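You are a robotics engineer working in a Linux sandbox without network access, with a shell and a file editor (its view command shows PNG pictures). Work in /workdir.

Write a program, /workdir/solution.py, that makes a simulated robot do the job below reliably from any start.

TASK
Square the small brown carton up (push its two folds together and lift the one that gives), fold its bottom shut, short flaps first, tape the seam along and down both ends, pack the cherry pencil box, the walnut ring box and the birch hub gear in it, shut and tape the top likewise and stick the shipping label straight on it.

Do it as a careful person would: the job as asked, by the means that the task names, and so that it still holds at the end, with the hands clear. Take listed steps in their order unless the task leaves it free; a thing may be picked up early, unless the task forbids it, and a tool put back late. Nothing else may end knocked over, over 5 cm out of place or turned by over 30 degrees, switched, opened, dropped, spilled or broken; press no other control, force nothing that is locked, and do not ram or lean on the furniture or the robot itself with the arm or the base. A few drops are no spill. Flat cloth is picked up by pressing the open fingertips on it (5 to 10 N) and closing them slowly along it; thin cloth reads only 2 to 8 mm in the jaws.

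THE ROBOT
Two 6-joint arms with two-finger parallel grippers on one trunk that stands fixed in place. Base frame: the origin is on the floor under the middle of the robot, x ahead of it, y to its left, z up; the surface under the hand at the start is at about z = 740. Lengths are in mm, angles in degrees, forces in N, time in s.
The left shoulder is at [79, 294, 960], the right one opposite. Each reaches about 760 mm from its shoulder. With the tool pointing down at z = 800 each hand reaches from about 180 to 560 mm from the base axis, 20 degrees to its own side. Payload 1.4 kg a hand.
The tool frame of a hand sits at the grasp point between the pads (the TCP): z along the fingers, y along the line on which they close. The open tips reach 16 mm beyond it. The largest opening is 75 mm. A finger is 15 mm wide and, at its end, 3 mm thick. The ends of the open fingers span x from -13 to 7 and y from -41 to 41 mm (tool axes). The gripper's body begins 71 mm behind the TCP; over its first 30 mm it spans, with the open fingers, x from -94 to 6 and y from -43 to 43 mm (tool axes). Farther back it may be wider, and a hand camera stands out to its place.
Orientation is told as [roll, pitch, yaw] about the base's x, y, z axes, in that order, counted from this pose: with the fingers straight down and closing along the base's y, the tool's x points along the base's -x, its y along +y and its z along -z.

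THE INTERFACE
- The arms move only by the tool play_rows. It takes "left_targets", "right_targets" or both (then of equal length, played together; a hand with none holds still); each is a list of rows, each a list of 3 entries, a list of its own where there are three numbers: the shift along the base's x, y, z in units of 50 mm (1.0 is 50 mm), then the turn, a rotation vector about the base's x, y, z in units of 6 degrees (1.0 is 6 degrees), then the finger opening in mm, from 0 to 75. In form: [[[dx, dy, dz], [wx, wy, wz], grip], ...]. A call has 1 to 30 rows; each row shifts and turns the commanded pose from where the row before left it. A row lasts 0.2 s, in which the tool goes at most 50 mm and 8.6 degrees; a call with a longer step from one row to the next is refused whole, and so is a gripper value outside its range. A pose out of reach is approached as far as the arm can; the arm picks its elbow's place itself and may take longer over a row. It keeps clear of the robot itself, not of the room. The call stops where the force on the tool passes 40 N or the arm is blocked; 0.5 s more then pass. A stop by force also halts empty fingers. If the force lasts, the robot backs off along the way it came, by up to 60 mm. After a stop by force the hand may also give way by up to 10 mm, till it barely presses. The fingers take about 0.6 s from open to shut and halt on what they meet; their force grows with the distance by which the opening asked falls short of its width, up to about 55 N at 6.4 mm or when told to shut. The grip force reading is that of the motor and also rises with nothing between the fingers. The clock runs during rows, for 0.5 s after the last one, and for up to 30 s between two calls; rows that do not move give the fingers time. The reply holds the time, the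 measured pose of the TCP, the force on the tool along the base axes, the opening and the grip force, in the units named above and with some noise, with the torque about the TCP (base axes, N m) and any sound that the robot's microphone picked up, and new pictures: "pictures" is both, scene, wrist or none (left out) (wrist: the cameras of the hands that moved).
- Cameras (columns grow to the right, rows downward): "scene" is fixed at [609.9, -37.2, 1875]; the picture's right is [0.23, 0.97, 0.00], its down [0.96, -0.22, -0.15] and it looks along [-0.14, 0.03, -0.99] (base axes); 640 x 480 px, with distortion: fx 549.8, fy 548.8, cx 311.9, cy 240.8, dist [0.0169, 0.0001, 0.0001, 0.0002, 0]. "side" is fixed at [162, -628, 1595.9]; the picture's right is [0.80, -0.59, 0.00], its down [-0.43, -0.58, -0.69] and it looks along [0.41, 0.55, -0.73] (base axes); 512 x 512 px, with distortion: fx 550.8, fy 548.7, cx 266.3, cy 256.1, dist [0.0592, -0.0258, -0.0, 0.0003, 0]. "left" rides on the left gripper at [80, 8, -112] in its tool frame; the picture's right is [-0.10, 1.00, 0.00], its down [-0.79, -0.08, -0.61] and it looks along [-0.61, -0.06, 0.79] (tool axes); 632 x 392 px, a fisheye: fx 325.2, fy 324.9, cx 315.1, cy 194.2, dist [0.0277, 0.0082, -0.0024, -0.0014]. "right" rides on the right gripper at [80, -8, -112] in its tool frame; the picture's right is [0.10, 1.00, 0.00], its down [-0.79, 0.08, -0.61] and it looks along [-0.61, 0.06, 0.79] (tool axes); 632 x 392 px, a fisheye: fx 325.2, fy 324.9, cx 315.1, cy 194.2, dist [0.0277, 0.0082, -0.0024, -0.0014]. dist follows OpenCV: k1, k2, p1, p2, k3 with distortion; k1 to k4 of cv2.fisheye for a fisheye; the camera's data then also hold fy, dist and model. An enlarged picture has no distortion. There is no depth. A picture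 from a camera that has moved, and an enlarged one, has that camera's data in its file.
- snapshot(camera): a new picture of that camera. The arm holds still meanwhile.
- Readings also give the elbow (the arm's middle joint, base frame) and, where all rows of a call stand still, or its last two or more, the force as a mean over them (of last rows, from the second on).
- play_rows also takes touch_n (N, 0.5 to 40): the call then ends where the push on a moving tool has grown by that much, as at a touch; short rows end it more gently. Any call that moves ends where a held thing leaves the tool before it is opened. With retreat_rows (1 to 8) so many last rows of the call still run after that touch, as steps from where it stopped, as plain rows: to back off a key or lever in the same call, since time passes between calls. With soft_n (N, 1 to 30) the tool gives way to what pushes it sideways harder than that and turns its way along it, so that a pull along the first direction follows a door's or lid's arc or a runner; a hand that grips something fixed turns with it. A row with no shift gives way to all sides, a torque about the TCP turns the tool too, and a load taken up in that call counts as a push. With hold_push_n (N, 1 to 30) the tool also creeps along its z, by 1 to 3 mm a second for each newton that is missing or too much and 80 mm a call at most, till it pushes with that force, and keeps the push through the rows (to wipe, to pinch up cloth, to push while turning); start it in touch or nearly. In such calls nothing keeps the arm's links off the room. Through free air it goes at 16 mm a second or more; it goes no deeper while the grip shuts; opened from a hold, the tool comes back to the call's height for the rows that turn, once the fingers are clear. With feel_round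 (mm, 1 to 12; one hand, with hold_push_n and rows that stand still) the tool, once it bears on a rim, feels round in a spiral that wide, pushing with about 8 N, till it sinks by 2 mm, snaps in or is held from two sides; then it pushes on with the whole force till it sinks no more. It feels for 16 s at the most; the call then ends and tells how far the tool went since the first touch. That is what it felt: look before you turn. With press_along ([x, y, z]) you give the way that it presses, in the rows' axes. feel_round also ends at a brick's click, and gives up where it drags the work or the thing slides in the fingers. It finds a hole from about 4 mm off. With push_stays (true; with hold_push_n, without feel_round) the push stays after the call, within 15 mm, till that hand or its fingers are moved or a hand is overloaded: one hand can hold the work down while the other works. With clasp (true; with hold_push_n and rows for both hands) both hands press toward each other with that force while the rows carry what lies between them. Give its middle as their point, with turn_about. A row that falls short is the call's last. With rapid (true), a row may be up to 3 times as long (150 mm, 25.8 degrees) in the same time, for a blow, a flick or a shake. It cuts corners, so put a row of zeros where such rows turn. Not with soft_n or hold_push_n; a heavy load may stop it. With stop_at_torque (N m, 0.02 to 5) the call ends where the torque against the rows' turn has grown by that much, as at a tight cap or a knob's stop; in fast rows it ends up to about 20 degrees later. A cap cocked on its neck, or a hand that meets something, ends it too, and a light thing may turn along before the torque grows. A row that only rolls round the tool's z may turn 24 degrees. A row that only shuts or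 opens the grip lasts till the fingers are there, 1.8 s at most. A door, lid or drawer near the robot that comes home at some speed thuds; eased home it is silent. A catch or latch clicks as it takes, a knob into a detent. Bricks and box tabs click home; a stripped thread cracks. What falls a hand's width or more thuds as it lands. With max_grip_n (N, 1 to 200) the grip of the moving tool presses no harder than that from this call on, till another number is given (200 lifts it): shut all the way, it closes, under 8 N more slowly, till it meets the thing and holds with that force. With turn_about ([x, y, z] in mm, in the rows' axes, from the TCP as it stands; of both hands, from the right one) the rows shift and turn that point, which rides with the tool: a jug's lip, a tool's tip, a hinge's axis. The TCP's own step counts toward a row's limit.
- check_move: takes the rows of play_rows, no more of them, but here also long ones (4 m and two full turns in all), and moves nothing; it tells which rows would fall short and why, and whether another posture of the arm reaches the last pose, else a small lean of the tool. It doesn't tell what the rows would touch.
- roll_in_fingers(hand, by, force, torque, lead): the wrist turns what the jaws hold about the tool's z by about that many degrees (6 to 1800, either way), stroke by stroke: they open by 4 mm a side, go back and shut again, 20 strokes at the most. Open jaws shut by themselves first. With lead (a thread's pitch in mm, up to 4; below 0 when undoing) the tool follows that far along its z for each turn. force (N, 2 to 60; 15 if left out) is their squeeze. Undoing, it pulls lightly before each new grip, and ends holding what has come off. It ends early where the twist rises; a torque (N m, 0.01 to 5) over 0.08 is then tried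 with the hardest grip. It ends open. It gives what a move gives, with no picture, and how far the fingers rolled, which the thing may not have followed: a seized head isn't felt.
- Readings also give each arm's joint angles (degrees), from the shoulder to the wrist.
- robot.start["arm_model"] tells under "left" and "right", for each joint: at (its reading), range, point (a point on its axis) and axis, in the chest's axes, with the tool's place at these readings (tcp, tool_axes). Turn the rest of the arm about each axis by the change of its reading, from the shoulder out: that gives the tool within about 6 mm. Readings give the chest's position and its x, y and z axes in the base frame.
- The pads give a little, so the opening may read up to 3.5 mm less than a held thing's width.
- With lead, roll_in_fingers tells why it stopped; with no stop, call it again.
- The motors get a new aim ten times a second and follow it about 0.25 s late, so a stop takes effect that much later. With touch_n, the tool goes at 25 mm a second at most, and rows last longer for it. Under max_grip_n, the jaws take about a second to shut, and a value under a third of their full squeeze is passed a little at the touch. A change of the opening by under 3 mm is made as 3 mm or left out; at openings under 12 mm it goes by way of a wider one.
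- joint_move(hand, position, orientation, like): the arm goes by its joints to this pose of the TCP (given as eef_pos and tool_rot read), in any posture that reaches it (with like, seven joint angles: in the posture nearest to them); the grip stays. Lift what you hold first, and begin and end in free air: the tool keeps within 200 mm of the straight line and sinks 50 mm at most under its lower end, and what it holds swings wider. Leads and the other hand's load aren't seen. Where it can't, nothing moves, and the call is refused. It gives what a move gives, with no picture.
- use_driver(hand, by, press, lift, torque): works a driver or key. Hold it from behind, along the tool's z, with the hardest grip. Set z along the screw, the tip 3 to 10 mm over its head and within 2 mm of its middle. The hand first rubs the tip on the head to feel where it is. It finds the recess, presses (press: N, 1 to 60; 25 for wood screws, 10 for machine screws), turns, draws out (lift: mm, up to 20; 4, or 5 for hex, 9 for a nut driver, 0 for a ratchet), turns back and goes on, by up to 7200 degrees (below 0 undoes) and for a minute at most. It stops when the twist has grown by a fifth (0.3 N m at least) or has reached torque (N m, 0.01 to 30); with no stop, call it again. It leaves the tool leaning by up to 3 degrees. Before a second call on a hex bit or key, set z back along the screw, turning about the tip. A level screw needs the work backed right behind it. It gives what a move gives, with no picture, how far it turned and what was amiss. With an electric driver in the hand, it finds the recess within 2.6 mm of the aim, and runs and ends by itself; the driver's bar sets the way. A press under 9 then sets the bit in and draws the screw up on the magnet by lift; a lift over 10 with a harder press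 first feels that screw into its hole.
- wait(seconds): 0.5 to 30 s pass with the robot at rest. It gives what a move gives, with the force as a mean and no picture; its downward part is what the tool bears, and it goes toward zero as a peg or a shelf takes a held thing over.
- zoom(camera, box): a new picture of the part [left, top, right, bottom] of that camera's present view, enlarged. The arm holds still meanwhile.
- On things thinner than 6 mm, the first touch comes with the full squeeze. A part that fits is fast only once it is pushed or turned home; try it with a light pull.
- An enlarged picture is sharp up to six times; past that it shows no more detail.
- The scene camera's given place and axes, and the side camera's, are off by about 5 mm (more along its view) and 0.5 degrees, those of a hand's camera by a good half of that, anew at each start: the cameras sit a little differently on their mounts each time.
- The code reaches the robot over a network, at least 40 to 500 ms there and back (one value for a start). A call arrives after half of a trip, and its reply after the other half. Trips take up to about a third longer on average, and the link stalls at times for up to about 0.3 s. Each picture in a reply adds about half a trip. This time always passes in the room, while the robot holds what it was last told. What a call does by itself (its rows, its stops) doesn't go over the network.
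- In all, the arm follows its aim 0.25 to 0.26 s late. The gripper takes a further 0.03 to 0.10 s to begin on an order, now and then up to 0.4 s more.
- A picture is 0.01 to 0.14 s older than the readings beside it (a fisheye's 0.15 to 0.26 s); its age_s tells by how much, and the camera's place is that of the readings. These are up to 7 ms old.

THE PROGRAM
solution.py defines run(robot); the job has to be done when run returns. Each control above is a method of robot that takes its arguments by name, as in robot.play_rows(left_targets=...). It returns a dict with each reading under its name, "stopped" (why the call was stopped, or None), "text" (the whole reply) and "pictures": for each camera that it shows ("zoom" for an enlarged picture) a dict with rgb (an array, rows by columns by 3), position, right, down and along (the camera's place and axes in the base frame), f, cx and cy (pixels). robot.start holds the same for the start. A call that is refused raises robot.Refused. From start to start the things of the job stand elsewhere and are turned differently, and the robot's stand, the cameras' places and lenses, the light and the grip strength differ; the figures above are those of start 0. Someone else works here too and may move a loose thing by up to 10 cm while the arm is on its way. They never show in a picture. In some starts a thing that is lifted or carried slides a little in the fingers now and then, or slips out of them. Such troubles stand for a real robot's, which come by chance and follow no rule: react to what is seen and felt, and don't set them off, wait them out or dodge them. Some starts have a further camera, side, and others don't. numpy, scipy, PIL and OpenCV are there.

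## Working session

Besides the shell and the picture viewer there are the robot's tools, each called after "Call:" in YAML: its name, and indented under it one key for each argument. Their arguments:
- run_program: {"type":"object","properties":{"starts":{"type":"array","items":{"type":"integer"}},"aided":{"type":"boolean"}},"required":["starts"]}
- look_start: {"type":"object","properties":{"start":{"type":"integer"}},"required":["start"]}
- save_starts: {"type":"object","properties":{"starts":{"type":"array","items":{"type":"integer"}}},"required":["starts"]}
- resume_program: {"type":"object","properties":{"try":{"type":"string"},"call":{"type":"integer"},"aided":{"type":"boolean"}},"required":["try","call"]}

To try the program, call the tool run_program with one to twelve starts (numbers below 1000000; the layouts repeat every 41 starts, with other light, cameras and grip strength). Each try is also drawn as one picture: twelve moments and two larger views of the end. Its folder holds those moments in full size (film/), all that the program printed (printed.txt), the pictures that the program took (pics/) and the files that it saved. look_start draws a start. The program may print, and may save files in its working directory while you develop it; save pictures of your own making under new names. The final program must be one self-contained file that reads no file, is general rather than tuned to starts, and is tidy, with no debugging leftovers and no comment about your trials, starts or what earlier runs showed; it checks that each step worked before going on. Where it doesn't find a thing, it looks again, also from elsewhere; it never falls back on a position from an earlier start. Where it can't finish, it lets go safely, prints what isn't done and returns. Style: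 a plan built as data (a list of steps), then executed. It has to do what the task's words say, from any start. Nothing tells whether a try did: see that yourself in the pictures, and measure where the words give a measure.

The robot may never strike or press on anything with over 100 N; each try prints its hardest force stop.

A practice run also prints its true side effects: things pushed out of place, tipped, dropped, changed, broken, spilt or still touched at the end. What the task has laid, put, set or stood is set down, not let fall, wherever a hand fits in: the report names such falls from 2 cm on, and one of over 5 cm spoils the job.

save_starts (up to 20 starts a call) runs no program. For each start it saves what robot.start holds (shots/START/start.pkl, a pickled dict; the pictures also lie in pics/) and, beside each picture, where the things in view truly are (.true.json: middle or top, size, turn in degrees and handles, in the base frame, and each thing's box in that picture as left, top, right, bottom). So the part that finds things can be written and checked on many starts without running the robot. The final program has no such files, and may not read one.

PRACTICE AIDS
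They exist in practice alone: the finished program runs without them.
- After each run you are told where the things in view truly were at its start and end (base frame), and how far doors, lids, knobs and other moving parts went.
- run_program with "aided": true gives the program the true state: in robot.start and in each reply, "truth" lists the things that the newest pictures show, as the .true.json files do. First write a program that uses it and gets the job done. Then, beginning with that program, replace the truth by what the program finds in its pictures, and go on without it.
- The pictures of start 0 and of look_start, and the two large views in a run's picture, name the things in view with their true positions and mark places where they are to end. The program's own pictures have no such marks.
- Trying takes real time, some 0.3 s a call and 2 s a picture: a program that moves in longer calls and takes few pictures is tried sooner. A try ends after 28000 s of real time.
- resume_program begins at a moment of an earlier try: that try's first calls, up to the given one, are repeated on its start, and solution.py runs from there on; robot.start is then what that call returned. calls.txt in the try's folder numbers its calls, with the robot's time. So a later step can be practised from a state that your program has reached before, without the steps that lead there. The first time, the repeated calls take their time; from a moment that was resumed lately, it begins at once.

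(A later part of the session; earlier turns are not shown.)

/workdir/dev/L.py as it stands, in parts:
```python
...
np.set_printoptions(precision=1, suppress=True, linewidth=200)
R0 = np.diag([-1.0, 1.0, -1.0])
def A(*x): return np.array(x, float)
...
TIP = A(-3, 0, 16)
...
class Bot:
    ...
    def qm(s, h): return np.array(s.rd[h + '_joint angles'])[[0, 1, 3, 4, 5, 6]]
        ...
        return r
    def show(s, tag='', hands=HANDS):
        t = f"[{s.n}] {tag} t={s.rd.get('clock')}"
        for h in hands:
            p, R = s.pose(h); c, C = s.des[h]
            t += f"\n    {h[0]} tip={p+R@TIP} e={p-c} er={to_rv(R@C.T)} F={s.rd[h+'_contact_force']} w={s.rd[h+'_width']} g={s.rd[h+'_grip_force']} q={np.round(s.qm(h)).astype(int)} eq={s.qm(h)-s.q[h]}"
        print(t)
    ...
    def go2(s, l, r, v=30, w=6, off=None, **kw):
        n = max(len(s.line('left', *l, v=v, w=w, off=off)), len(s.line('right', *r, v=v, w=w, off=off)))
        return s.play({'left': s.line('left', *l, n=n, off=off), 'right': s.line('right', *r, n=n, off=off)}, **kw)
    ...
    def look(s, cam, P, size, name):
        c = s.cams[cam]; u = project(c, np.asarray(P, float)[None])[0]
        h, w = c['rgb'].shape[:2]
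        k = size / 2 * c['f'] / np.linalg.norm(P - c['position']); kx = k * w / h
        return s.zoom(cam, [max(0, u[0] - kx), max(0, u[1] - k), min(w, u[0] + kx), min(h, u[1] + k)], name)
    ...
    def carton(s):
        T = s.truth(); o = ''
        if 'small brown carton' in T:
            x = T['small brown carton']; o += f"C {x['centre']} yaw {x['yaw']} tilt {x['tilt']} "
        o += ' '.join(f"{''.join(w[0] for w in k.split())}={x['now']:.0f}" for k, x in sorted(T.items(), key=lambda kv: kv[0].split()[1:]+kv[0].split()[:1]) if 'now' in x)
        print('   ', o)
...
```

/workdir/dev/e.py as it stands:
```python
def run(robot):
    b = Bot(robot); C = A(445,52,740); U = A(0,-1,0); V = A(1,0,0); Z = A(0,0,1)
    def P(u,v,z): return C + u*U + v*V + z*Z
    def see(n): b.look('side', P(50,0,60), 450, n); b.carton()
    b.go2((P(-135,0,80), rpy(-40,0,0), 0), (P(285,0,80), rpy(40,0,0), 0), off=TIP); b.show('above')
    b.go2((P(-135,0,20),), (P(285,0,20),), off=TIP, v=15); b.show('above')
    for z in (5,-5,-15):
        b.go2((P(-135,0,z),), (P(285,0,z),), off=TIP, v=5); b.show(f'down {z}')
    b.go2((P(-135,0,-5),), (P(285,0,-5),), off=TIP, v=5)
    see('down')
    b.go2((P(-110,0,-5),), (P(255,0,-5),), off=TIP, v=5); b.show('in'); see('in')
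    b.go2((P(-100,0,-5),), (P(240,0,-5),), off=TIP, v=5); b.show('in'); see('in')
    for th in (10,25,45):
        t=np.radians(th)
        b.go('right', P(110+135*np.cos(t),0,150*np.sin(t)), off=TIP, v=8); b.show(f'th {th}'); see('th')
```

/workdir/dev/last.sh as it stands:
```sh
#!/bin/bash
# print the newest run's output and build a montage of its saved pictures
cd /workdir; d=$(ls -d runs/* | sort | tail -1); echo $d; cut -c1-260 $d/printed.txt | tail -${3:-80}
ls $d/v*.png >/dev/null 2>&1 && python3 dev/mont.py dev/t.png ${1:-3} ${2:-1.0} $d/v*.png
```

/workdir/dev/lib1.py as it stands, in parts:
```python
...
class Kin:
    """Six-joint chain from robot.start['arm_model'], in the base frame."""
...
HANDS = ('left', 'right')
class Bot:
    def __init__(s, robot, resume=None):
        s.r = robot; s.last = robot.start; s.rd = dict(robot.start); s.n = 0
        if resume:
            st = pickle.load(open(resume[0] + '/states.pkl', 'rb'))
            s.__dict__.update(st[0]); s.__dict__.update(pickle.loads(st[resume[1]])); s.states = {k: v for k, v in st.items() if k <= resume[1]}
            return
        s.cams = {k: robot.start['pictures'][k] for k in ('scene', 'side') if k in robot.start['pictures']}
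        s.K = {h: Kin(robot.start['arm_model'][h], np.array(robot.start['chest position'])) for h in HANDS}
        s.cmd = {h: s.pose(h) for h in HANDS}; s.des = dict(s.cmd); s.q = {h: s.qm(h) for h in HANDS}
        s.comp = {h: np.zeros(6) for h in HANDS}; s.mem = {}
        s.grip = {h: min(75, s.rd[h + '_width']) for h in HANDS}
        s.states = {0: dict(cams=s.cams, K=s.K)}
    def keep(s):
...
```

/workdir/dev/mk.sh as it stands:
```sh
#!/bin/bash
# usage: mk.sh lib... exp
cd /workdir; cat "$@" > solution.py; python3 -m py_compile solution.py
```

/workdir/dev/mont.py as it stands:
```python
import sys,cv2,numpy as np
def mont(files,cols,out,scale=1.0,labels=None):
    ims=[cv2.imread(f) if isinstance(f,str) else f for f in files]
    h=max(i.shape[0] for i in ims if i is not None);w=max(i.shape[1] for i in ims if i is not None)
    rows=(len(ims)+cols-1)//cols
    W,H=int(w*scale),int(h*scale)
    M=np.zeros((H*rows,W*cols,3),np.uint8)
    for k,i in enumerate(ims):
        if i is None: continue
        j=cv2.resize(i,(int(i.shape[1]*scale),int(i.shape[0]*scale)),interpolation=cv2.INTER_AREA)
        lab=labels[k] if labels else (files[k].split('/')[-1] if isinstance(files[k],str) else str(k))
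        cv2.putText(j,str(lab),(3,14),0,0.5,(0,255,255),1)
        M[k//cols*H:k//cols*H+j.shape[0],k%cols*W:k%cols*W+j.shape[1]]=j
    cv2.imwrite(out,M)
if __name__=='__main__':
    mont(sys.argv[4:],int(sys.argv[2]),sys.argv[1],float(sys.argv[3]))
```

Call:
run_program:
  starts: [22]
  aided: true

```text
start 22: the program crashed; ended at 4 s after 1 calls; force stops 0; side effects: none; picture: runs/007_start22/film.png
truly, at the start (base frame, mm): small brown carton middle [445.0, 52.0, 742.0], turned -90.0 degrees; cherry pencil box middle [417.0, 385.0, 757.0], turned -13.0 degrees; small brown carton inside top [400.0, 52.0, 818.0], turned -90.0 degrees; walnut ring box middle [461.0, 268.0, 760.0], turned 17.0 degrees; birch hub gear middle [591.0, 228.0, 754.0], turned -50.0 degrees; shipping label middle [590.0, -333.0, 815.0], turned -90.0 degrees; small brown carton back bottom flap middle [356.0, -98.0, 751.0], turned to 0.0 degrees (shut 90.0, open 0.0); small brown carton right bottom flap middle [360.0, -133.0, 744.0], turned to -0.0 degrees (shut 90.0, open 0.0); small brown carton front bottom flap middle [356.0, 52.0, 742.0], turned to 0.0 degrees (shut 90.0, open 0.0); small brown carton back wall middle [445.0, -98.0, 751.0], turned to 178.0 degrees (shut 90.0, open 0.0); small brown carton left bottom flap middle [360.0, 87.0, 748.0], turned to 0.0 degrees (shut 90.0, open 0.0); small brown carton right wall middle [445.0, -133.0, 744.0], turned to 2.0 degrees (shut 90.0, open 0.0); small brown carton left wall middle [445.0, 87.0, 748.0], turned to 2.0 degrees (shut 90.0, open 0.0); small brown carton back top flap middle [534.0, -98.0, 751.0], turned to 0.0 degrees (shut 90.0, open 0.0); small brown carton right top flap middle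 [530.0, -133.0, 744.0], turned to -0.0 degrees (shut 90.0, open 0.0); small brown carton front top flap middle [534.0, 52.0, 742.0], turned to 0.0 degrees (shut 90.0, open 0.0)
truly, at the end (base frame, mm): small brown carton middle [445.0, 52.0, 742.0], turned -90.0 degrees; cherry pencil box middle [417.0, 385.0, 757.0], turned -13.0 degrees; small brown carton inside top [400.0, 52.0, 818.0], turned -90.0 degrees; walnut ring box middle [461.0, 268.0, 760.0], turned 17.0 degrees; birch hub gear middle [591.0, 228.0, 754.0], turned -50.0 degrees; shipping label middle [590.0, -333.0, 815.0], turned -90.0 degrees; small brown carton right wall middle [445.0, -133.0, 744.0], turned to 2.0 degrees (shut 90.0, open 0.0); small brown carton left wall middle [445.0, 87.0, 748.0], turned to 2.0 degrees (shut 90.0, open 0.0); small brown carton left top flap middle [530.0, 87.0, 748.0], turned to 0.0 degrees (shut 90.0, open 0.0); small brown carton right top flap middle [530.0, -133.0, 744.0], turned to -0.0 degrees (shut 90.0, open 0.0); small brown carton right bottom flap middle [360.0, -133.0, 744.0], turned to -0.0 degrees (shut 90.0, open 0.0); small brown carton left bottom flap middle [360.0, 87.0, 748.0], turned to 0.0 degrees (shut 90.0, open 0.0); small brown carton back wall middle [445.0, -98.0, 751.0], turned to 178.0 degrees (shut 90.0, open 0.0); small brown carton back top flap middle [534.0, -98.0, 751.0], turned to 0.0 degrees (shut 90.0, open 0.0); small brown carton back bottom flap middle [356.0, -98.0, 751.0], turned to 0.0 degrees (shut 90.0, open 0.0); small brown carton front top flap middle [534.0, 52.0, 742.0], turned to 0.0 degrees (shut 90.0, open 0.0)
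truly, parts that move: small brown carton back bottom flap turns from 90 (shut) to 0 (open) degrees: 0 at the start, 0 to 0 on the way, 0 at the end; small brown carton right bottom flap turns from 90 (shut) to 0 (open) degrees: -0 at the start, -0 to -0 on the way, -0 at the end; small brown carton front bottom flap turns from 90 (shut) to 0 (open) degrees: 0 at the start, 0 to 0 on the way, 0 at the end; small brown carton back wall turns from 90 (shut) to 0 (open) degrees: 178 at the start, 178 to 178 on the way, 178 at the end; small brown carton left bottom flap turns from 90 (shut) to 0 (open) degrees: 0 at the start, 0 to 0 on the way, 0 at the end; small brown carton right wall turns from 90 (shut) to 0 (open) degrees: 2 at the start, 2 to 2 on the way, 2 at the end; small brown carton left wall turns from 90 (shut) to 0 (open) degrees: 2 at the start, 2 to 2 on the way, 2 at the end; small brown carton back top flap turns from 90 (shut) to 0 (open) degrees: 0 at the start, 0 to 0 on the way, 0 at the end
Traceback (most recent call last):
  File "solution.py", line 175, in run
    b.go2((P(-135,0,80), rpy(-40,0,0), 0), (P(285,0,80), rpy(40,0,0), 0), off=TIP); b.show('above')
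    ~~~~~^^^^^^^^^^^^^^^^^^^^^^^^^^^^^^^^^^^^^^^^^^^^^^^^^^^^^^^^^^^^^^^^^^^^^^^^^
  File "solution.py", line 129, in go2
    return s.play({'left': s.line('left', *l, n=n, off=off), 'right': s.line('right', *r, n=n, off=off)}, **kw)
           ~~~~~~^^^^^^^^^^^^^^^^^^^^^^^^^^^^^^^^^^^^^^^^^^^^^^^^^^^^^^^^^^^^^^^^^^^^^^^^^^^^^^^^^^^^^^^^^^^^^^
  File "solution.py", line 108, in play
    s.keep()
    ~~~~~~^^
  File "solution.py", line 68, in keep
    pickle.dump(s.states, open('states.pkl', 'wb'))
    ~~~~~~~~~~~^^^^^^^^^^^^^^^^^^^^^^^^^^^^^^^^^^^^
_pickle.PicklingError: Can't pickle <class '<run_path>.Kin'>: import of module '<run_path>' failed
```

```bash
cd /workdir; dev/last.sh 3 1
```

```text
runs/007_start22
Traceback (most recent call last):
  File "solution.py", line 175, in run
    b.go2((P(-135,0,80), rpy(-40,0,0), 0), (P(285,0,80), rpy(40,0,0), 0), off=TIP); b.show('above')
    ~~~~~^^^^^^^^^^^^^^^^^^^^^^^^^^^^^^^^^^^^^^^^^^^^^^^^^^^^^^^^^^^^^^^^^^^^^^^^^
  File "solution.py", line 129, in go2
    return s.play({'left': s.line('left', *l, n=n, off=off), 'right': s.line('right', *r, n=n, off=off)}, **kw)
           ~~~~~~^^^^^^^^^^^^^^^^^^^^^^^^^^^^^^^^^^^^^^^^^^^^^^^^^^^^^^^^^^^^^^^^^^^^^^^^^^^^^^^^^^^^^^^^^^^^^^
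  File "solution.py", line 108, in play
    s.keep()
    ~~~~~~^^
  File "solution.py", line 68, in keep
    pickle.dump(s.states, open('states.pkl', 'wb'))
    ~~~~~~~~~~~^^^^^^^^^^^^^^^^^^^^^^^^^^^^^^^^^^^^
_pickle.PicklingError: Can't pickle <class '<run_path>.Kin'>: import of module '<run_path>' failed
```

View /workdir/dev/t.png

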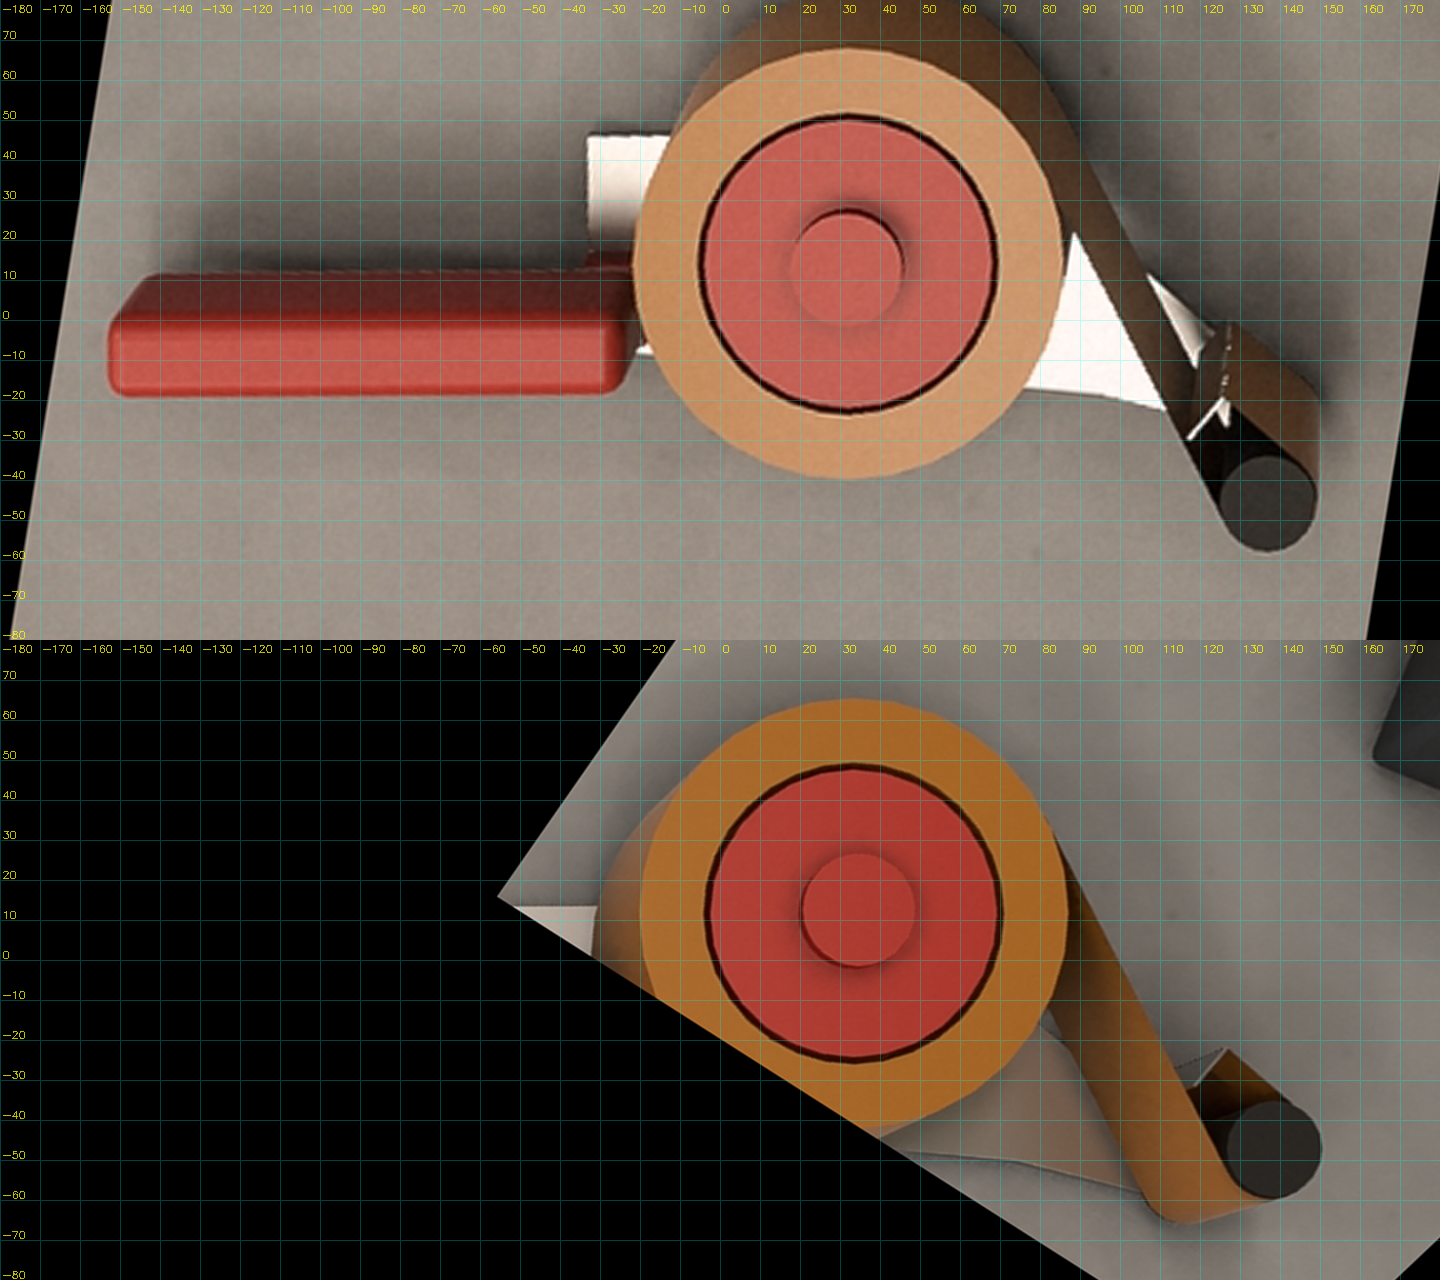

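```bash
cd /workdir; python3 - <<'E'
s=open('dev/lib1.py').read()
s=s.replace("s.states = {k: v for k, v in st.items() if k <= resume[1]}\n","s.states = {k: v for k, v in st.items() if k <= resume[1]}\n            s.K = {h: Kin(s.model[h], s.chest) for h in HANDS}\n")
s=s.replace("s.states = {0: dict(cams=s.cams, K=s.K)}","s.states = {0: dict(cams=s.cams, model=robot.start['arm_model'], chest=np.array(robot.start['chest position']))}")
s=s.replace("open(resume[0] + '/states.pkl'","open('/workdir/runs/' + resume[0] + '/states.pkl'")
open('dev/lib1.py','w').write(s)
E
sed -i 's|^cd /workdir; d=|cd /workdir; rm -f dev/t.png; d=|' dev/last.sh; dev/mk.sh dev/lib1.py dev/e.py
```

```text
(no output)
```

Call:
run_program:
  starts: [22]
  aided: true

```text
start 22: the program ran to its end; ended at 21 s after 17 calls; force stops 0; side effects: order carton left is still touched; order carton right is still touched; picture: runs/008_start22/film.png
truly, at the start (base frame, mm): small brown carton middle [445.0, 52.0, 742.0], turned -90.0 degrees; cherry pencil box middle [417.0, 385.0, 757.0], turned -13.0 degrees; small brown carton inside top [400.0, 52.0, 818.0], turned -90.0 degrees; walnut ring box middle [461.0, 268.0, 760.0], turned 17.0 degrees; birch hub gear middle [591.0, 228.0, 754.0], turned -50.0 degrees; shipping label middle [590.0, -333.0, 815.0], turned -90.0 degrees; small brown carton back bottom flap middle [356.0, -98.0, 751.0], turned to 0.0 degrees (shut 90.0, open 0.0); small brown carton right bottom flap middle [360.0, -133.0, 744.0], turned to -0.0 degrees (shut 90.0, open 0.0); small brown carton front bottom flap middle [356.0, 52.0, 742.0], turned to 0.0 degrees (shut 90.0, open 0.0); small brown carton back wall middle [445.0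, -98.0, 751.0], turned to 178.0 degrees (shut 90.0, open 0.0); small brown carton left bottom flap middle [360.0, 87.0, 748.0], turned to 0.0 degrees (shut 90.0, open 0.0); small brown carton right wall middle [445.0, -133.0, 744.0], turned to 2.0 degrees (shut 90.0, open 0.0); small brown carton left wall middle [445.0, 87.0, 748.0], turned to 2.0 degrees (shut 90.0, open 0.0); small brown carton back top flap middle [534.0, -98.0, 751.0], turned to 0.0 degrees (shut 90.0, open 0.0); small brown carton right top flap middle [530.0, -133.0, 744.0], turned to -0.0 degrees (shut 90.0, open 0.0); small brown carton front top flap middle [534.0, 52.0, 742.0], turned to 0.0 degrees (shut 90.0, open 0.0)
truly, at the end (base frame, mm): small brown carton middle [448.0, 58.0, 771.0], turned -89.0 degrees; cherry pencil box middle [417.0, 385.0, 757.0], turned -13.0 degrees; small brown carton inside top [403.0, 77.0, 845.0], turned -89.0 degrees; walnut ring box middle [460.0, 257.0, 760.0], turned 18.0 degrees; birch hub gear middle [591.0, 228.0, 754.0], turned -50.0 degrees; shipping label middle [590.0, -333.0, 815.0], turned -90.0 degrees; small brown carton left wall middle [447.0, 93.0, 768.0], turned to 2.0 degrees (shut 90.0, open 0.0); small brown carton right wall middle [451.0, -120.0, 822.0], turned to 2.0 degrees (shut 90.0, open 0.0); small brown carton left top flap middle [532.0, 95.0, 768.0], turned to 0.0 degrees (shut 90.0, open 0.0); small brown carton right bottom flap middle [366.0, -122.0, 822.0], turned to -0.0 degrees (shut 90.0, open 0.0); small brown carton left bottom flap middle [362.0, 92.0, 768.0], turned to 0.0 degrees (shut 90.0, open 0.0); small brown carton back wall middle [450.0, -84.0, 819.0], turned to 178.0 degrees (shut 90.0, open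 0.0); small brown carton right top flap middle [536.0, -119.0, 822.0], turned to -0.0 degrees (shut 90.0, open 0.0); small brown carton front top flap middle [537.0, 59.0, 771.0], turned to 0.0 degrees (shut 90.0, open 0.0); small brown carton back bottom flap middle [361.0, -86.0, 819.0], turned to 0.0 degrees (shut 90.0, open 0.0); small brown carton front bottom flap middle [359.0, 56.0, 771.0], turned to 0.0 degrees (shut 90.0, open 0.0)
truly, parts that move: small brown carton back bottom flap turns from 90 (shut) to 0 (open) degrees: 0 at the start, 0 to 0 on the way, 0 at the end; small brown carton right bottom flap turns from 90 (shut) to 0 (open) degrees: -0 at the start, -0 to -0 on the way, -0 at the end; small brown carton front bottom flap turns from 90 (shut) to 0 (open) degrees: 0 at the start, 0 to 0 on the way, 0 at the end; small brown carton back wall turns from 90 (shut) to 0 (open) degrees: 178 at the start, 178 to 178 on the way, 178 at the end; small brown carton left bottom flap turns from 90 (shut) to 0 (open) degrees: 0 at the start, 0 to 0 on the way, 0 at the end; small brown carton right wall turns from 90 (shut) to 0 (open) degrees: 2 at the start, 2 to 2 on the way, 2 at the end; small brown carton left wall turns from 90 (shut) to 0 (open) degrees: 2 at the start, 2 to 2 on the way, 2 at the end; small brown carton back top flap turns from 90 (shut) to 0 (open) degrees: 0 at the start, 0 to 0 on the way, 0 at the end
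1.8 -0.4  2.2 -2.6  1.6]
    r tip=[ 438.7 -232.9  735.8] e=[-6.  -0.1 10.6] er=[1.2 1.4 0.1] F=[-9.2, -1.1, 7.6] w=0.0 g=40.4 q=[ -7  57  86  45  49 -10] eq=[-0.4 -1.   0.1  2.9 -0.9 -0.8]
    C [445.0, 52.0, 742.0] yaw -90.0 tilt 0 bbf=0 fbf=0 lbf=0 rbf=-0 ftf=0 ltf=0 rtf=-0 bw=178 lw=2 rw=2
[8] in t=12.4
    l tip=[447.5 161.5 741.7] e=[ 2.4 -0.2  6.4] er=[-1.7  0.2  0.6] F=[5.5, 2.7, 0.7] w=0.0 g=41.0 q=[ 2 54 90 33 48  4] eq=[-0.6 -0.2 -0.4  0.6 -1.7  0.3]
    r tip=[ 443.9 -208.9  737.7] e=[-1.1 -5.9  2.7] er=[ 0.1  0.4 -0.6] F=[3.9, -2.3, -1.0] w=0.0 g=40.8 q=[-4 55 89 39 50 -4] eq=[-0.9 -0.3  0.   1.  -0.2 -0.4]
    C [445.0, 52.0, 742.0] yaw -90.0 tilt 0 bbf=0 lbf=0 rbf=-0 btf=0 ftf=0 ltf=0 rtf=-0 bw=178 lw=2 rw=2
[10] in t=14.2
    l tip=[447.5 156.9 741.2] e=[2.4 5.1 6. ] er=[-1.2  0.4  1.1] F=[3.5, 3.7, 0.7] w=0.0 g=40.9 q=[ 3 54 91 32 49  5] eq=[-1.2 -0.4 -0.4  1.  -1.2 -0.1]
    r tip=[ 444.4 -202.9  737.7] e=[ -0.7 -14.7   2.8] er=[-0.7  0.3 -0.9] F=[2.5, -8.4, 0.4] w=0.0 g=39.9 q=[-3 54 90 38 51 -2] eq=[-1.9 -0.5  0.1  1.6  0.7 -1.2]
    C [445.0, 53.0, 742.0] yaw -90.0 tilt 0 bbf=0 lbf=0 rbf=-0 btf=0 ftf=0 ltf=0 rtf=-0 bw=178 lw=2 rw=2
[12] th 10 t=16.1
    l tip=[447.6 156.9 741.2] e=[2.5 5.1 6. ] er=[-1.1  0.4  1.2] F=[4.7, 5.3, 1.7] w=0.0 g=40.8 q=[ 3 54 91 32 49  6] eq=[-1.1 -0.4 -0.3  1.  -1.1  0.1]
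    r tip=[ 447.  -203.5  759.4] e=[  1.8 -12.3  -6.5] er=[-1.  -0.3 -0.9] F=[0.2, -3.1, -2.9] w=0.0 g=39.9 q=[-2 51 90 40 51 -2] eq=[-1.4  0.5  0.1 -0.7  1.1 -0.7]
    C [446.0, 52.0, 748.0] yaw -89.0 tilt 3 bbf=0 lbf=0 rbf=-0 btf=0 ftf=0 ltf=0 rtf=-0 bw=178 lw=2 rw=2
[14] th 25 t=18.2
    l tip=[448.  157.9 741.1] e=[2.8 6.  5.9] er=[-0.7  0.3  1.2] F=[3.5, 5.3, 1.1] w=0.0 g=41.1 q=[ 3 53 91 32 49  6] eq=[-1.1 -0.6 -0.3  0.9 -0.7  0.1]
    r tip=[ 449.1 -198.   795.6] e=[  3.8 -17.2  -7.4] er=[-2.2 -0.9 -0.6] F=[0.3, -7.2, -2.2] w=0.0 g=40.0 q=[-1 46 89 45 52 -1] eq=[-1.7  0.4 -0.1 -0.5  2.2 -1.3]
    C [447.0, 54.0, 758.0] yaw -89.0 tilt 9 bbf=0 fbf=0 lbf=0 rbf=-0 ftf=0 ltf=0 rtf=-0 bw=178 lw=2 rw=2
[16] th 45 t=20.8
    l tip=[448.5 159.7 741.1] e=[3.3 7.6 6.1] er=[-0.   0.1  1.2] F=[3.9, 6.7, 2.9] w=0.0 g=40.9 q=[ 3 53 91 32 50  6] eq=[-1.1 -0.8 -0.2  1.  -0.   0.1]
    r tip=[ 451.6 -187.   837.1] e=[  6.1 -32.3  -8.1] er=[-5.3 -1.3 -1.4] F=[-0.3, -10.1, -0.8] w=0.0 g=39.8 q=[ 1 40 87 50 55  3] eq=[-2.9 -0.2 -0.1  0.6  5.3 -2.3]
    C [448.0, 58.0, 771.0] yaw -89.0 tilt 15 bbf=0 fbf=0 lbf=0 rbf=-0 ftf=0 ltf=0 rtf=-0 bw=178 lw=2 rw=2
```

```bash
cd /workdir; dev/last.sh 3 1
```

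```text
runs/008_start22
[1] above t=3.6
    l tip=[444.8 189.1 819.8] e=[-0.2  2.  -0.2] er=[ 0.4 -0.1 -0.1] F=[-3.7, 0.5, 1.5] w=0.0 g=40.5 q=[-1 44 88 49 50 -1] eq=[-0.1 -0.1  0.1  0.1  0.4 -0.3]
    r tip=[ 445.  -235.8  818. ] e=[-0.2 -2.6 -2. ] er=[-0.5  0.  -0.9] F=[-5.5, 2.6, -0.2] w=0.0 g=40.2 q=[-7 46 85 55 51 -8] eq=[-0.3 -0.4  0.9 -1.   0.5  0.7]
[2] above t=5.2
    l tip=[443.4 187.9 761.2] e=[-1.6  0.9  1.2] er=[-0.   0.2  0.1] F=[-0.4, 1.6, 1.0] w=0.0 g=40.9 q=[-1 51 90 40 50 -1] eq=[-0.1 -0.3  0.2  0.3 -0.  -0. ]
    r tip=[ 440.3 -234.4  761.4] e=[-4.6 -1.4  1.4] er=[ 0.2  1.2 -0.6] F=[-0.7, 0.5, 2.7] w=0.0 g=40.3 q=[-7 53 87 47 50 -8] eq=[-0.4 -0.3  0.5  0.7 -0.   0.3]
[3] down 5 t=6.5
    l tip=[444.8 187.3 745.7] e=[-0.2  0.3  0.6] er=[-0.1 -0.   0.2] F=[-0.6, 0.5, 1.9] w=0.0 g=41.2 q=[-1 53 90 37 50 -1] eq=[-0.  -0.2  0.2 -0.2 -0.1  0.2]
    r tip=[ 440.2 -233.6  748.8] e=[-4.6 -0.7  3.7] er=[ 0.4  1.1 -0.4] F=[-0.4, -0.4, 3.9] w=0.0 g=39.9 q=[-7 54 87 45 50 -9] eq=[-0.3 -0.5  0.4  1.1 -0.2  0.1]
[4] down -5 t=7.7
    l tip=[443.4 184.  745. ] e=[-1.6 -2.8  9.8] er=[-1.3  0.8  0.7] F=[-3.0, -0.1, 5.8] w=0.0 g=41.1 q=[-1 53 90 37 49  0] eq=[-0.  -1.2  0.4  1.  -1.3  0.8]
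    r tip=[ 438.2 -233.1  736.4] e=[-6.5 -0.2  1.3] er=[ 0.6  1.5 -0.3] F=[-4.2, 0.2, 3.9] w=0.0 g=39.5 q=[-7 56 87 44 50 -9] eq=[-0.3 -0.1  0.5  1.2 -0.4 -0.1]
[5] down -15 t=8.9
    l tip=[446.5 180.5 745. ] e=[ 1.5 -6.  19.5] er=[-2.6  1.1  1.2] F=[-4.9, 0.5, 9.3] w=0.0 g=41.2 q=[-1 54 89 37 47  1] eq=[-0.  -1.8 -0.4  2.2 -2.6  1.6]
    r tip=[ 438.7 -232.9  735.8] e=[-6.  -0.1 10.6] er=[1.2 1.4 0.1] F=[-9.2, -1.1, 7.6] w=0.0 g=40.4 q=[ -7  57  86  45  49 -10] eq=[-0.4 -1.   0.1  2.9 -0.9 -0.8]
    C [445.0, 52.0, 742.0] yaw -90.0 tilt 0 bbf=0 fbf=0 lbf=0 rbf=-0 ftf=0 ltf=0 rtf=-0 bw=178 lw=2 rw=2
[8] in t=12.4
    l tip=[447.5 161.5 741.7] e=[ 2.4 -0.2  6.4] er=[-1.7  0.2  0.6] F=[5.5, 2.7, 0.7] w=0.0 g=41.0 q=[ 2 54 90 33 48  4] eq=[-0.6 -0.2 -0.4  0.6 -1.7  0.3]
    r tip=[ 443.9 -208.9  737.7] e=[-1.1 -5.9  2.7] er=[ 0.1  0.4 -0.6] F=[3.9, -2.3, -1.0] w=0.0 g=40.8 q=[-4 55 89 39 50 -4] eq=[-0.9 -0.3  0.   1.  -0.2 -0.4]
    C [445.0, 52.0, 742.0] yaw -90.0 tilt 0 bbf=0 lbf=0 rbf=-0 btf=0 ftf=0 ltf=0 rtf=-0 bw=178 lw=2 rw=2
[10] in t=14.2
    l tip=[447.5 156.9 741.2] e=[2.4 5.1 6. ] er=[-1.2  0.4  1.1] F=[3.5, 3.7, 0.7] w=0.0 g=40.9 q=[ 3 54 91 32 49  5] eq=[-1.2 -0.4 -0.4  1.  -1.2 -0.1]
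    r tip=[ 444.4 -202.9  737.7] e=[ -0.7 -14.7   2.8] er=[-0.7  0.3 -0.9] F=[2.5, -8.4, 0.4] w=0.0 g=39.9 q=[-3 54 90 38 51 -2] eq=[-1.9 -0.5  0.1  1.6  0.7 -1.2]
    C [445.0, 53.0, 742.0] yaw -90.0 tilt 0 bbf=0 lbf=0 rbf=-0 btf=0 ftf=0 ltf=0 rtf=-0 bw=178 lw=2 rw=2
[12] th 10 t=16.1
    l tip=[447.6 156.9 741.2] e=[2.5 5.1 6. ] er=[-1.1  0.4  1.2] F=[4.7, 5.3, 1.7] w=0.0 g=40.8 q=[ 3 54 91 32 49  6] eq=[-1.1 -0.4 -0.3  1.  -1.1  0.1]
    r tip=[ 447.  -203.5  759.4] e=[  1.8 -12.3  -6.5] er=[-1.  -0.3 -0.9] F=[0.2, -3.1, -2.9] w=0.0 g=39.9 q=[-2 51 90 40 51 -2] eq=[-1.4  0.5  0.1 -0.7  1.1 -0.7]
    C [446.0, 52.0, 748.0] yaw -89.0 tilt 3 bbf=0 lbf=0 rbf=-0 btf=0 ftf=0 ltf=0 rtf=-0 bw=178 lw=2 rw=2
[14] th 25 t=18.2
    l tip=[448.  157.9 741.1] e=[2.8 6.  5.9] er=[-0.7  0.3  1.2] F=[3.5, 5.3, 1.1] w=0.0 g=41.1 q=[ 3 53 91 32 49  6] eq=[-1.1 -0.6 -0.3  0.9 -0.7  0.1]
    r tip=[ 449.1 -198.   795.6] e=[  3.8 -17.2  -7.4] er=[-2.2 -0.9 -0.6] F=[0.3, -7.2, -2.2] w=0.0 g=40.0 q=[-1 46 89 45 52 -1] eq=[-1.7  0.4 -0.1 -0.5  2.2 -1.3]
    C [447.0, 54.0, 758.0] yaw -89.0 tilt 9 bbf=0 fbf=0 lbf=0 rbf=-0 ftf=0 ltf=0 rtf=-0 bw=178 lw=2 rw=2
[16] th 45 t=20.8
    l tip=[448.5 159.7 741.1] e=[3.3 7.6 6.1] er=[-0.   0.1  1.2] F=[3.9, 6.7, 2.9] w=0.0 g=40.9 q=[ 3 53 91 32 50  6] eq=[-1.1 -0.8 -0.2  1.  -0.   0.1]
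    r tip=[ 451.6 -187.   837.1] e=[  6.1 -32.3  -8.1] er=[-5.3 -1.3 -1.4] F=[-0.3, -10.1, -0.8] w=0.0 g=39.8 q=[ 1 40 87 50 55  3] eq=[-2.9 -0.2 -0.1  0.6  5.3 -2.3]
    C [448.0, 58.0, 771.0] yaw -89.0 tilt 15 bbf=0 fbf=0 lbf=0 rbf=-0 ftf=0 ltf=0 rtf=-0 bw=178 lw=2 rw=2
```

View /workdir/dev/t.png

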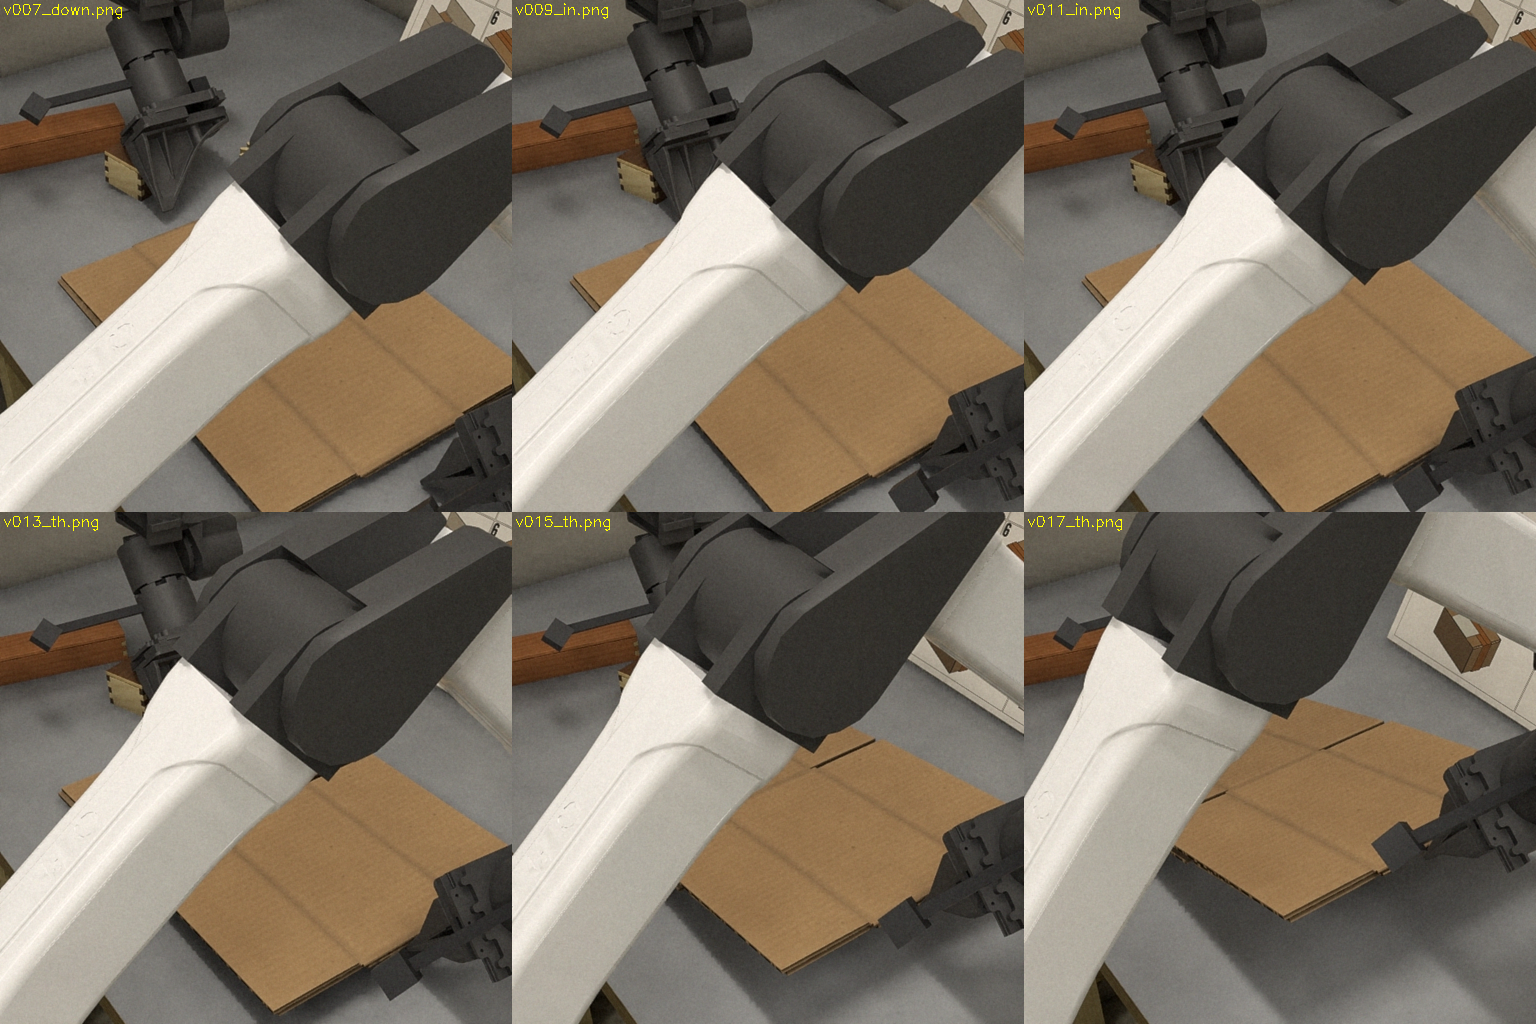

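```bash
cd /workdir; python3 - <<'E'
s=open('dev/lib1.py').read()
s=s.replace("R0 = np.diag","_log = open('log.txt', 'a') if __name__ == '<run_path>' else None\n_print = print\ndef print(*a): _print(*a, file=_log, flush=True)\nR0 = np.diag")
s=s.replace(" q={np.round(s.qm(h)).astype(int)} eq={s.qm(h)-s.q[h]}\"", "\" + (f\" q={np.round(s.qm(h)).astype(int)} eq={s.qm(h)-s.q[h]}\" if full else '')").replace("def show(s, tag='', hands=HANDS):","def show(s, tag='', hands=HANDS, full=False):")
open('dev/lib1.py','w').write(s)
E
cp dev/lib1.py dev/L.py
sed -i 's|\$d/printed.txt|$d/log.txt|' dev/last.sh
cat > dev/e.py <<'E'
def run(robot):
    b = Bot(robot, ('008_start22', 14)); C = A(445,52,740); U = A(0,-1,0); V = A(1,0,0); Z = A(0,0,1)
    def P(u,v,z): return C + u*U + v*V + z*Z
    def see(n): b.look('scene', P(50,0,60), 450, n); b.carton()
    for d in (15,30,45,60):
        b.go2((P(-100+d*0.6,0,-8),), (P(232-d,0,63-d*0.16),), off=TIP, v=5); b.show(f'in {d}'); see('in')
E
dev/mk.sh dev/lib1.py dev/e.py
```

```text
(no output)
```

Call:
resume_program:
  try: "008_start22"
  call: 14
  aided: true

```text
start 22: the program ran to its end; ended at 27 s after 8 calls; force stops 0; side effects: order carton left is still touched; order carton right is still touched; picture: runs/009_start22/film.png
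truly, at the start (base frame, mm): small brown carton middle [445.0, 52.0, 742.0], turned -90.0 degrees; cherry pencil box middle [417.0, 385.0, 757.0], turned -13.0 degrees; small brown carton inside top [400.0, 52.0, 818.0], turned -90.0 degrees; walnut ring box middle [461.0, 268.0, 760.0], turned 17.0 degrees; birch hub gear middle [591.0, 228.0, 754.0], turned -50.0 degrees; shipping label middle [590.0, -333.0, 815.0], turned -90.0 degrees; small brown carton back bottom flap middle [356.0, -98.0, 751.0], turned to 0.0 degrees (shut 90.0, open 0.0); small brown carton right bottom flap middle [360.0, -133.0, 744.0], turned to -0.0 degrees (shut 90.0, open 0.0); small brown carton front bottom flap middle [356.0, 52.0, 742.0], turned to 0.0 degrees (shut 90.0, open 0.0); small brown carton back wall middle [445.0, -98.0, 751.0], turned to 178.0 degrees (shut 90.0, open 0.0); small brown carton left bottom flap middle [360.0, 87.0, 748.0], turned to 0.0 degrees (shut 90.0, open 0.0); small brown carton right wall middle [445.0, -133.0, 744.0], turned to 2.0 degrees (shut 90.0, open 0.0); small brown carton left wall middle [445.0, 87.0, 748.0], turned to 2.0 degrees (shut 90.0, open 0.0); small brown carton back top flap middle [534.0, -98.0, 751.0], turned to 0.0 degrees (shut 90.0, open 0.0); small brown carton right top flap middle [530.0, -133.0, 744.0], turned to -0.0 degrees (shut 90.0, open 0.0); small brown carton front top flap middle [534.0, 52.0, 742.0], turned to 0.0 degrees (shut 90.0, open 0.0)
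truly, at the end (base frame, mm): small brown carton middle [449.0, 54.0, 748.0], turned -89.0 degrees; cherry pencil box middle [417.0, 385.0, 757.0], turned -13.0 degrees; small brown carton inside top [404.0, 57.0, 825.0], turned -89.0 degrees; walnut ring box middle [460.0, 257.0, 760.0], turned 18.0 degrees; birch hub gear middle [591.0, 228.0, 754.0], turned -50.0 degrees; shipping label middle [590.0, -333.0, 815.0], turned -90.0 degrees; small brown carton right wall middle [454.0, -131.0, 763.0], turned to 2.0 degrees (shut 90.0, open 0.0); small brown carton left wall middle [448.0, 89.0, 753.0], turned to 2.0 degrees (shut 90.0, open 0.0); small brown carton right bottom flap middle [369.0, -133.0, 763.0], turned to -0.0 degrees (shut 90.0, open 0.0); small brown carton left top flap middle [533.0, 91.0, 753.0], turned to 0.0 degrees (shut 90.0, open 0.0); small brown carton back wall middle [453.0, -95.0, 767.0], turned to 178.0 degrees (shut 90.0, open 0.0); small brown carton right top flap middle [538.0, -129.0, 763.0], turned to -0.0 degrees (shut 90.0, open 0.0); small brown carton left bottom flap middle [363.0, 87.0, 753.0], turned to 0.0 degrees (shut 90.0, open 0.0); small brown carton back bottom flap middle [364.0, -98.0, 767.0], turned to 0.0 degrees (shut 90.0, open 0.0); small brown carton front top flap middle [538.0, 56.0, 748.0], turned to 0.0 degrees (shut 90.0, open 0.0); small brown carton back top flap middle [541.0, -93.0, 767.0], turned to 0.0 degrees (shut 90.0, open 0.0)
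truly, parts that move: small brown carton back bottom flap turns from 90 (shut) to 0 (open) degrees: 0 at the start, 0 to 0 on the way, 0 at the end; small brown carton right bottom flap turns from 90 (shut) to 0 (open) degrees: -0 at the start, -0 to -0 on the way, -0 at the end; small brown carton front bottom flap turns from 90 (shut) to 0 (open) degrees: 0 at the start, 0 to 0 on the way, 0 at the end; small brown carton back wall turns from 90 (shut) to 0 (open) degrees: 178 at the start, 178 to 178 on the way, 178 at the end; small brown carton left bottom flap turns from 90 (shut) to 0 (open) degrees: 0 at the start, 0 to 0 on the way, 0 at the end; small brown carton right wall turns from 90 (shut) to 0 (open) degrees: 2 at the start, 2 to 2 on the way, 2 at the end; small brown carton left wall turns from 90 (shut) to 0 (open) degrees: 2 at the start, 2 to 2 on the way, 2 at the end; small brown carton back top flap turns from 90 (shut) to 0 (open) degrees: 0 at the start, 0 to 0 on the way, 0 at the end
```

```bash
cd /workdir; dev/last.sh 2 0.8
```

```text
runs/009_start22
[15] in 15 t=19.9
    l tip=[446.8 156.8 738.9] e=[ 1.7 13.7  6.9] er=[-0.3  1.2  2.1] F=[1.2, 9.6, 7.6] w=0.0 g=40.9
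    r tip=[ 450.1 -198.2  788. ] e=[  4.7 -32.  -11.8] er=[-5.3 -1.  -0.9] F=[4.9, -10.5, -0.3] w=0.0 g=40.2
    C [447.0, 54.0, 756.0] yaw -89.0 tilt 8 bbf=0 fbf=0 lbf=0 rbf=-0 ftf=0 ltf=0 rtf=-0 bw=178 lw=2 rw=2
[17] in 30 t=21.9
    l tip=[447.3 155.6 738.9] e=[ 2.2 21.4  6.9] er=[-0.   1.9  2.9] F=[1.2, 11.4, 9.7] w=0.0 g=41.2
    r tip=[ 451.2 -198.6  778.9] e=[  5.7 -46.5 -18. ] er=[-9.  -1.2 -1.3] F=[5.9, -13.5, -0.3] w=0.0 g=39.7
    C [447.0, 53.0, 753.0] yaw -89.0 tilt 6 bbf=0 lbf=0 rbf=-0 btf=0 ftf=0 ltf=0 rtf=-0 bw=178 lw=2 rw=2
[19] in 45 t=24.1
    l tip=[447.7 154.6 738.9] e=[ 2.6 29.3  7.1] er=[0.5 2.4 3.6] F=[0.7, 14.4, 12.0] w=0.0 g=41.1
    r tip=[ 453.1 -198.6  770.2] e=[  7.4 -60.6 -23.8] er=[-12.5  -1.5  -2. ] F=[1.4, -16.1, 1.5] w=0.0 g=39.3
    C [448.0, 53.0, 751.0] yaw -89.0 tilt 5 bbf=0 lbf=0 rbf=-0 btf=0 ftf=0 ltf=0 rtf=-0 bw=178 lw=2 rw=2
[21] in 60 t=26.1
    l tip=[448.2 153.9 739. ] e=[ 3.1 37.3  7.4] er=[1.7 2.7 4.1] F=[0.1, 17.5, 14.3] w=0.0 g=41.2
    r tip=[ 455.2 -198.1  763.1] e=[  9.3 -74.3 -28.2] er=[-15.2  -2.   -2.8] F=[0.6, -19.1, 2.7] w=0.0 g=40.1
    C [449.0, 54.0, 748.0] yaw -89.0 tilt 4 bbf=0 lbf=0 rbf=-0 btf=0 ftf=0 ltf=0 rtf=-0 bw=178 lw=2 rw=2
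```

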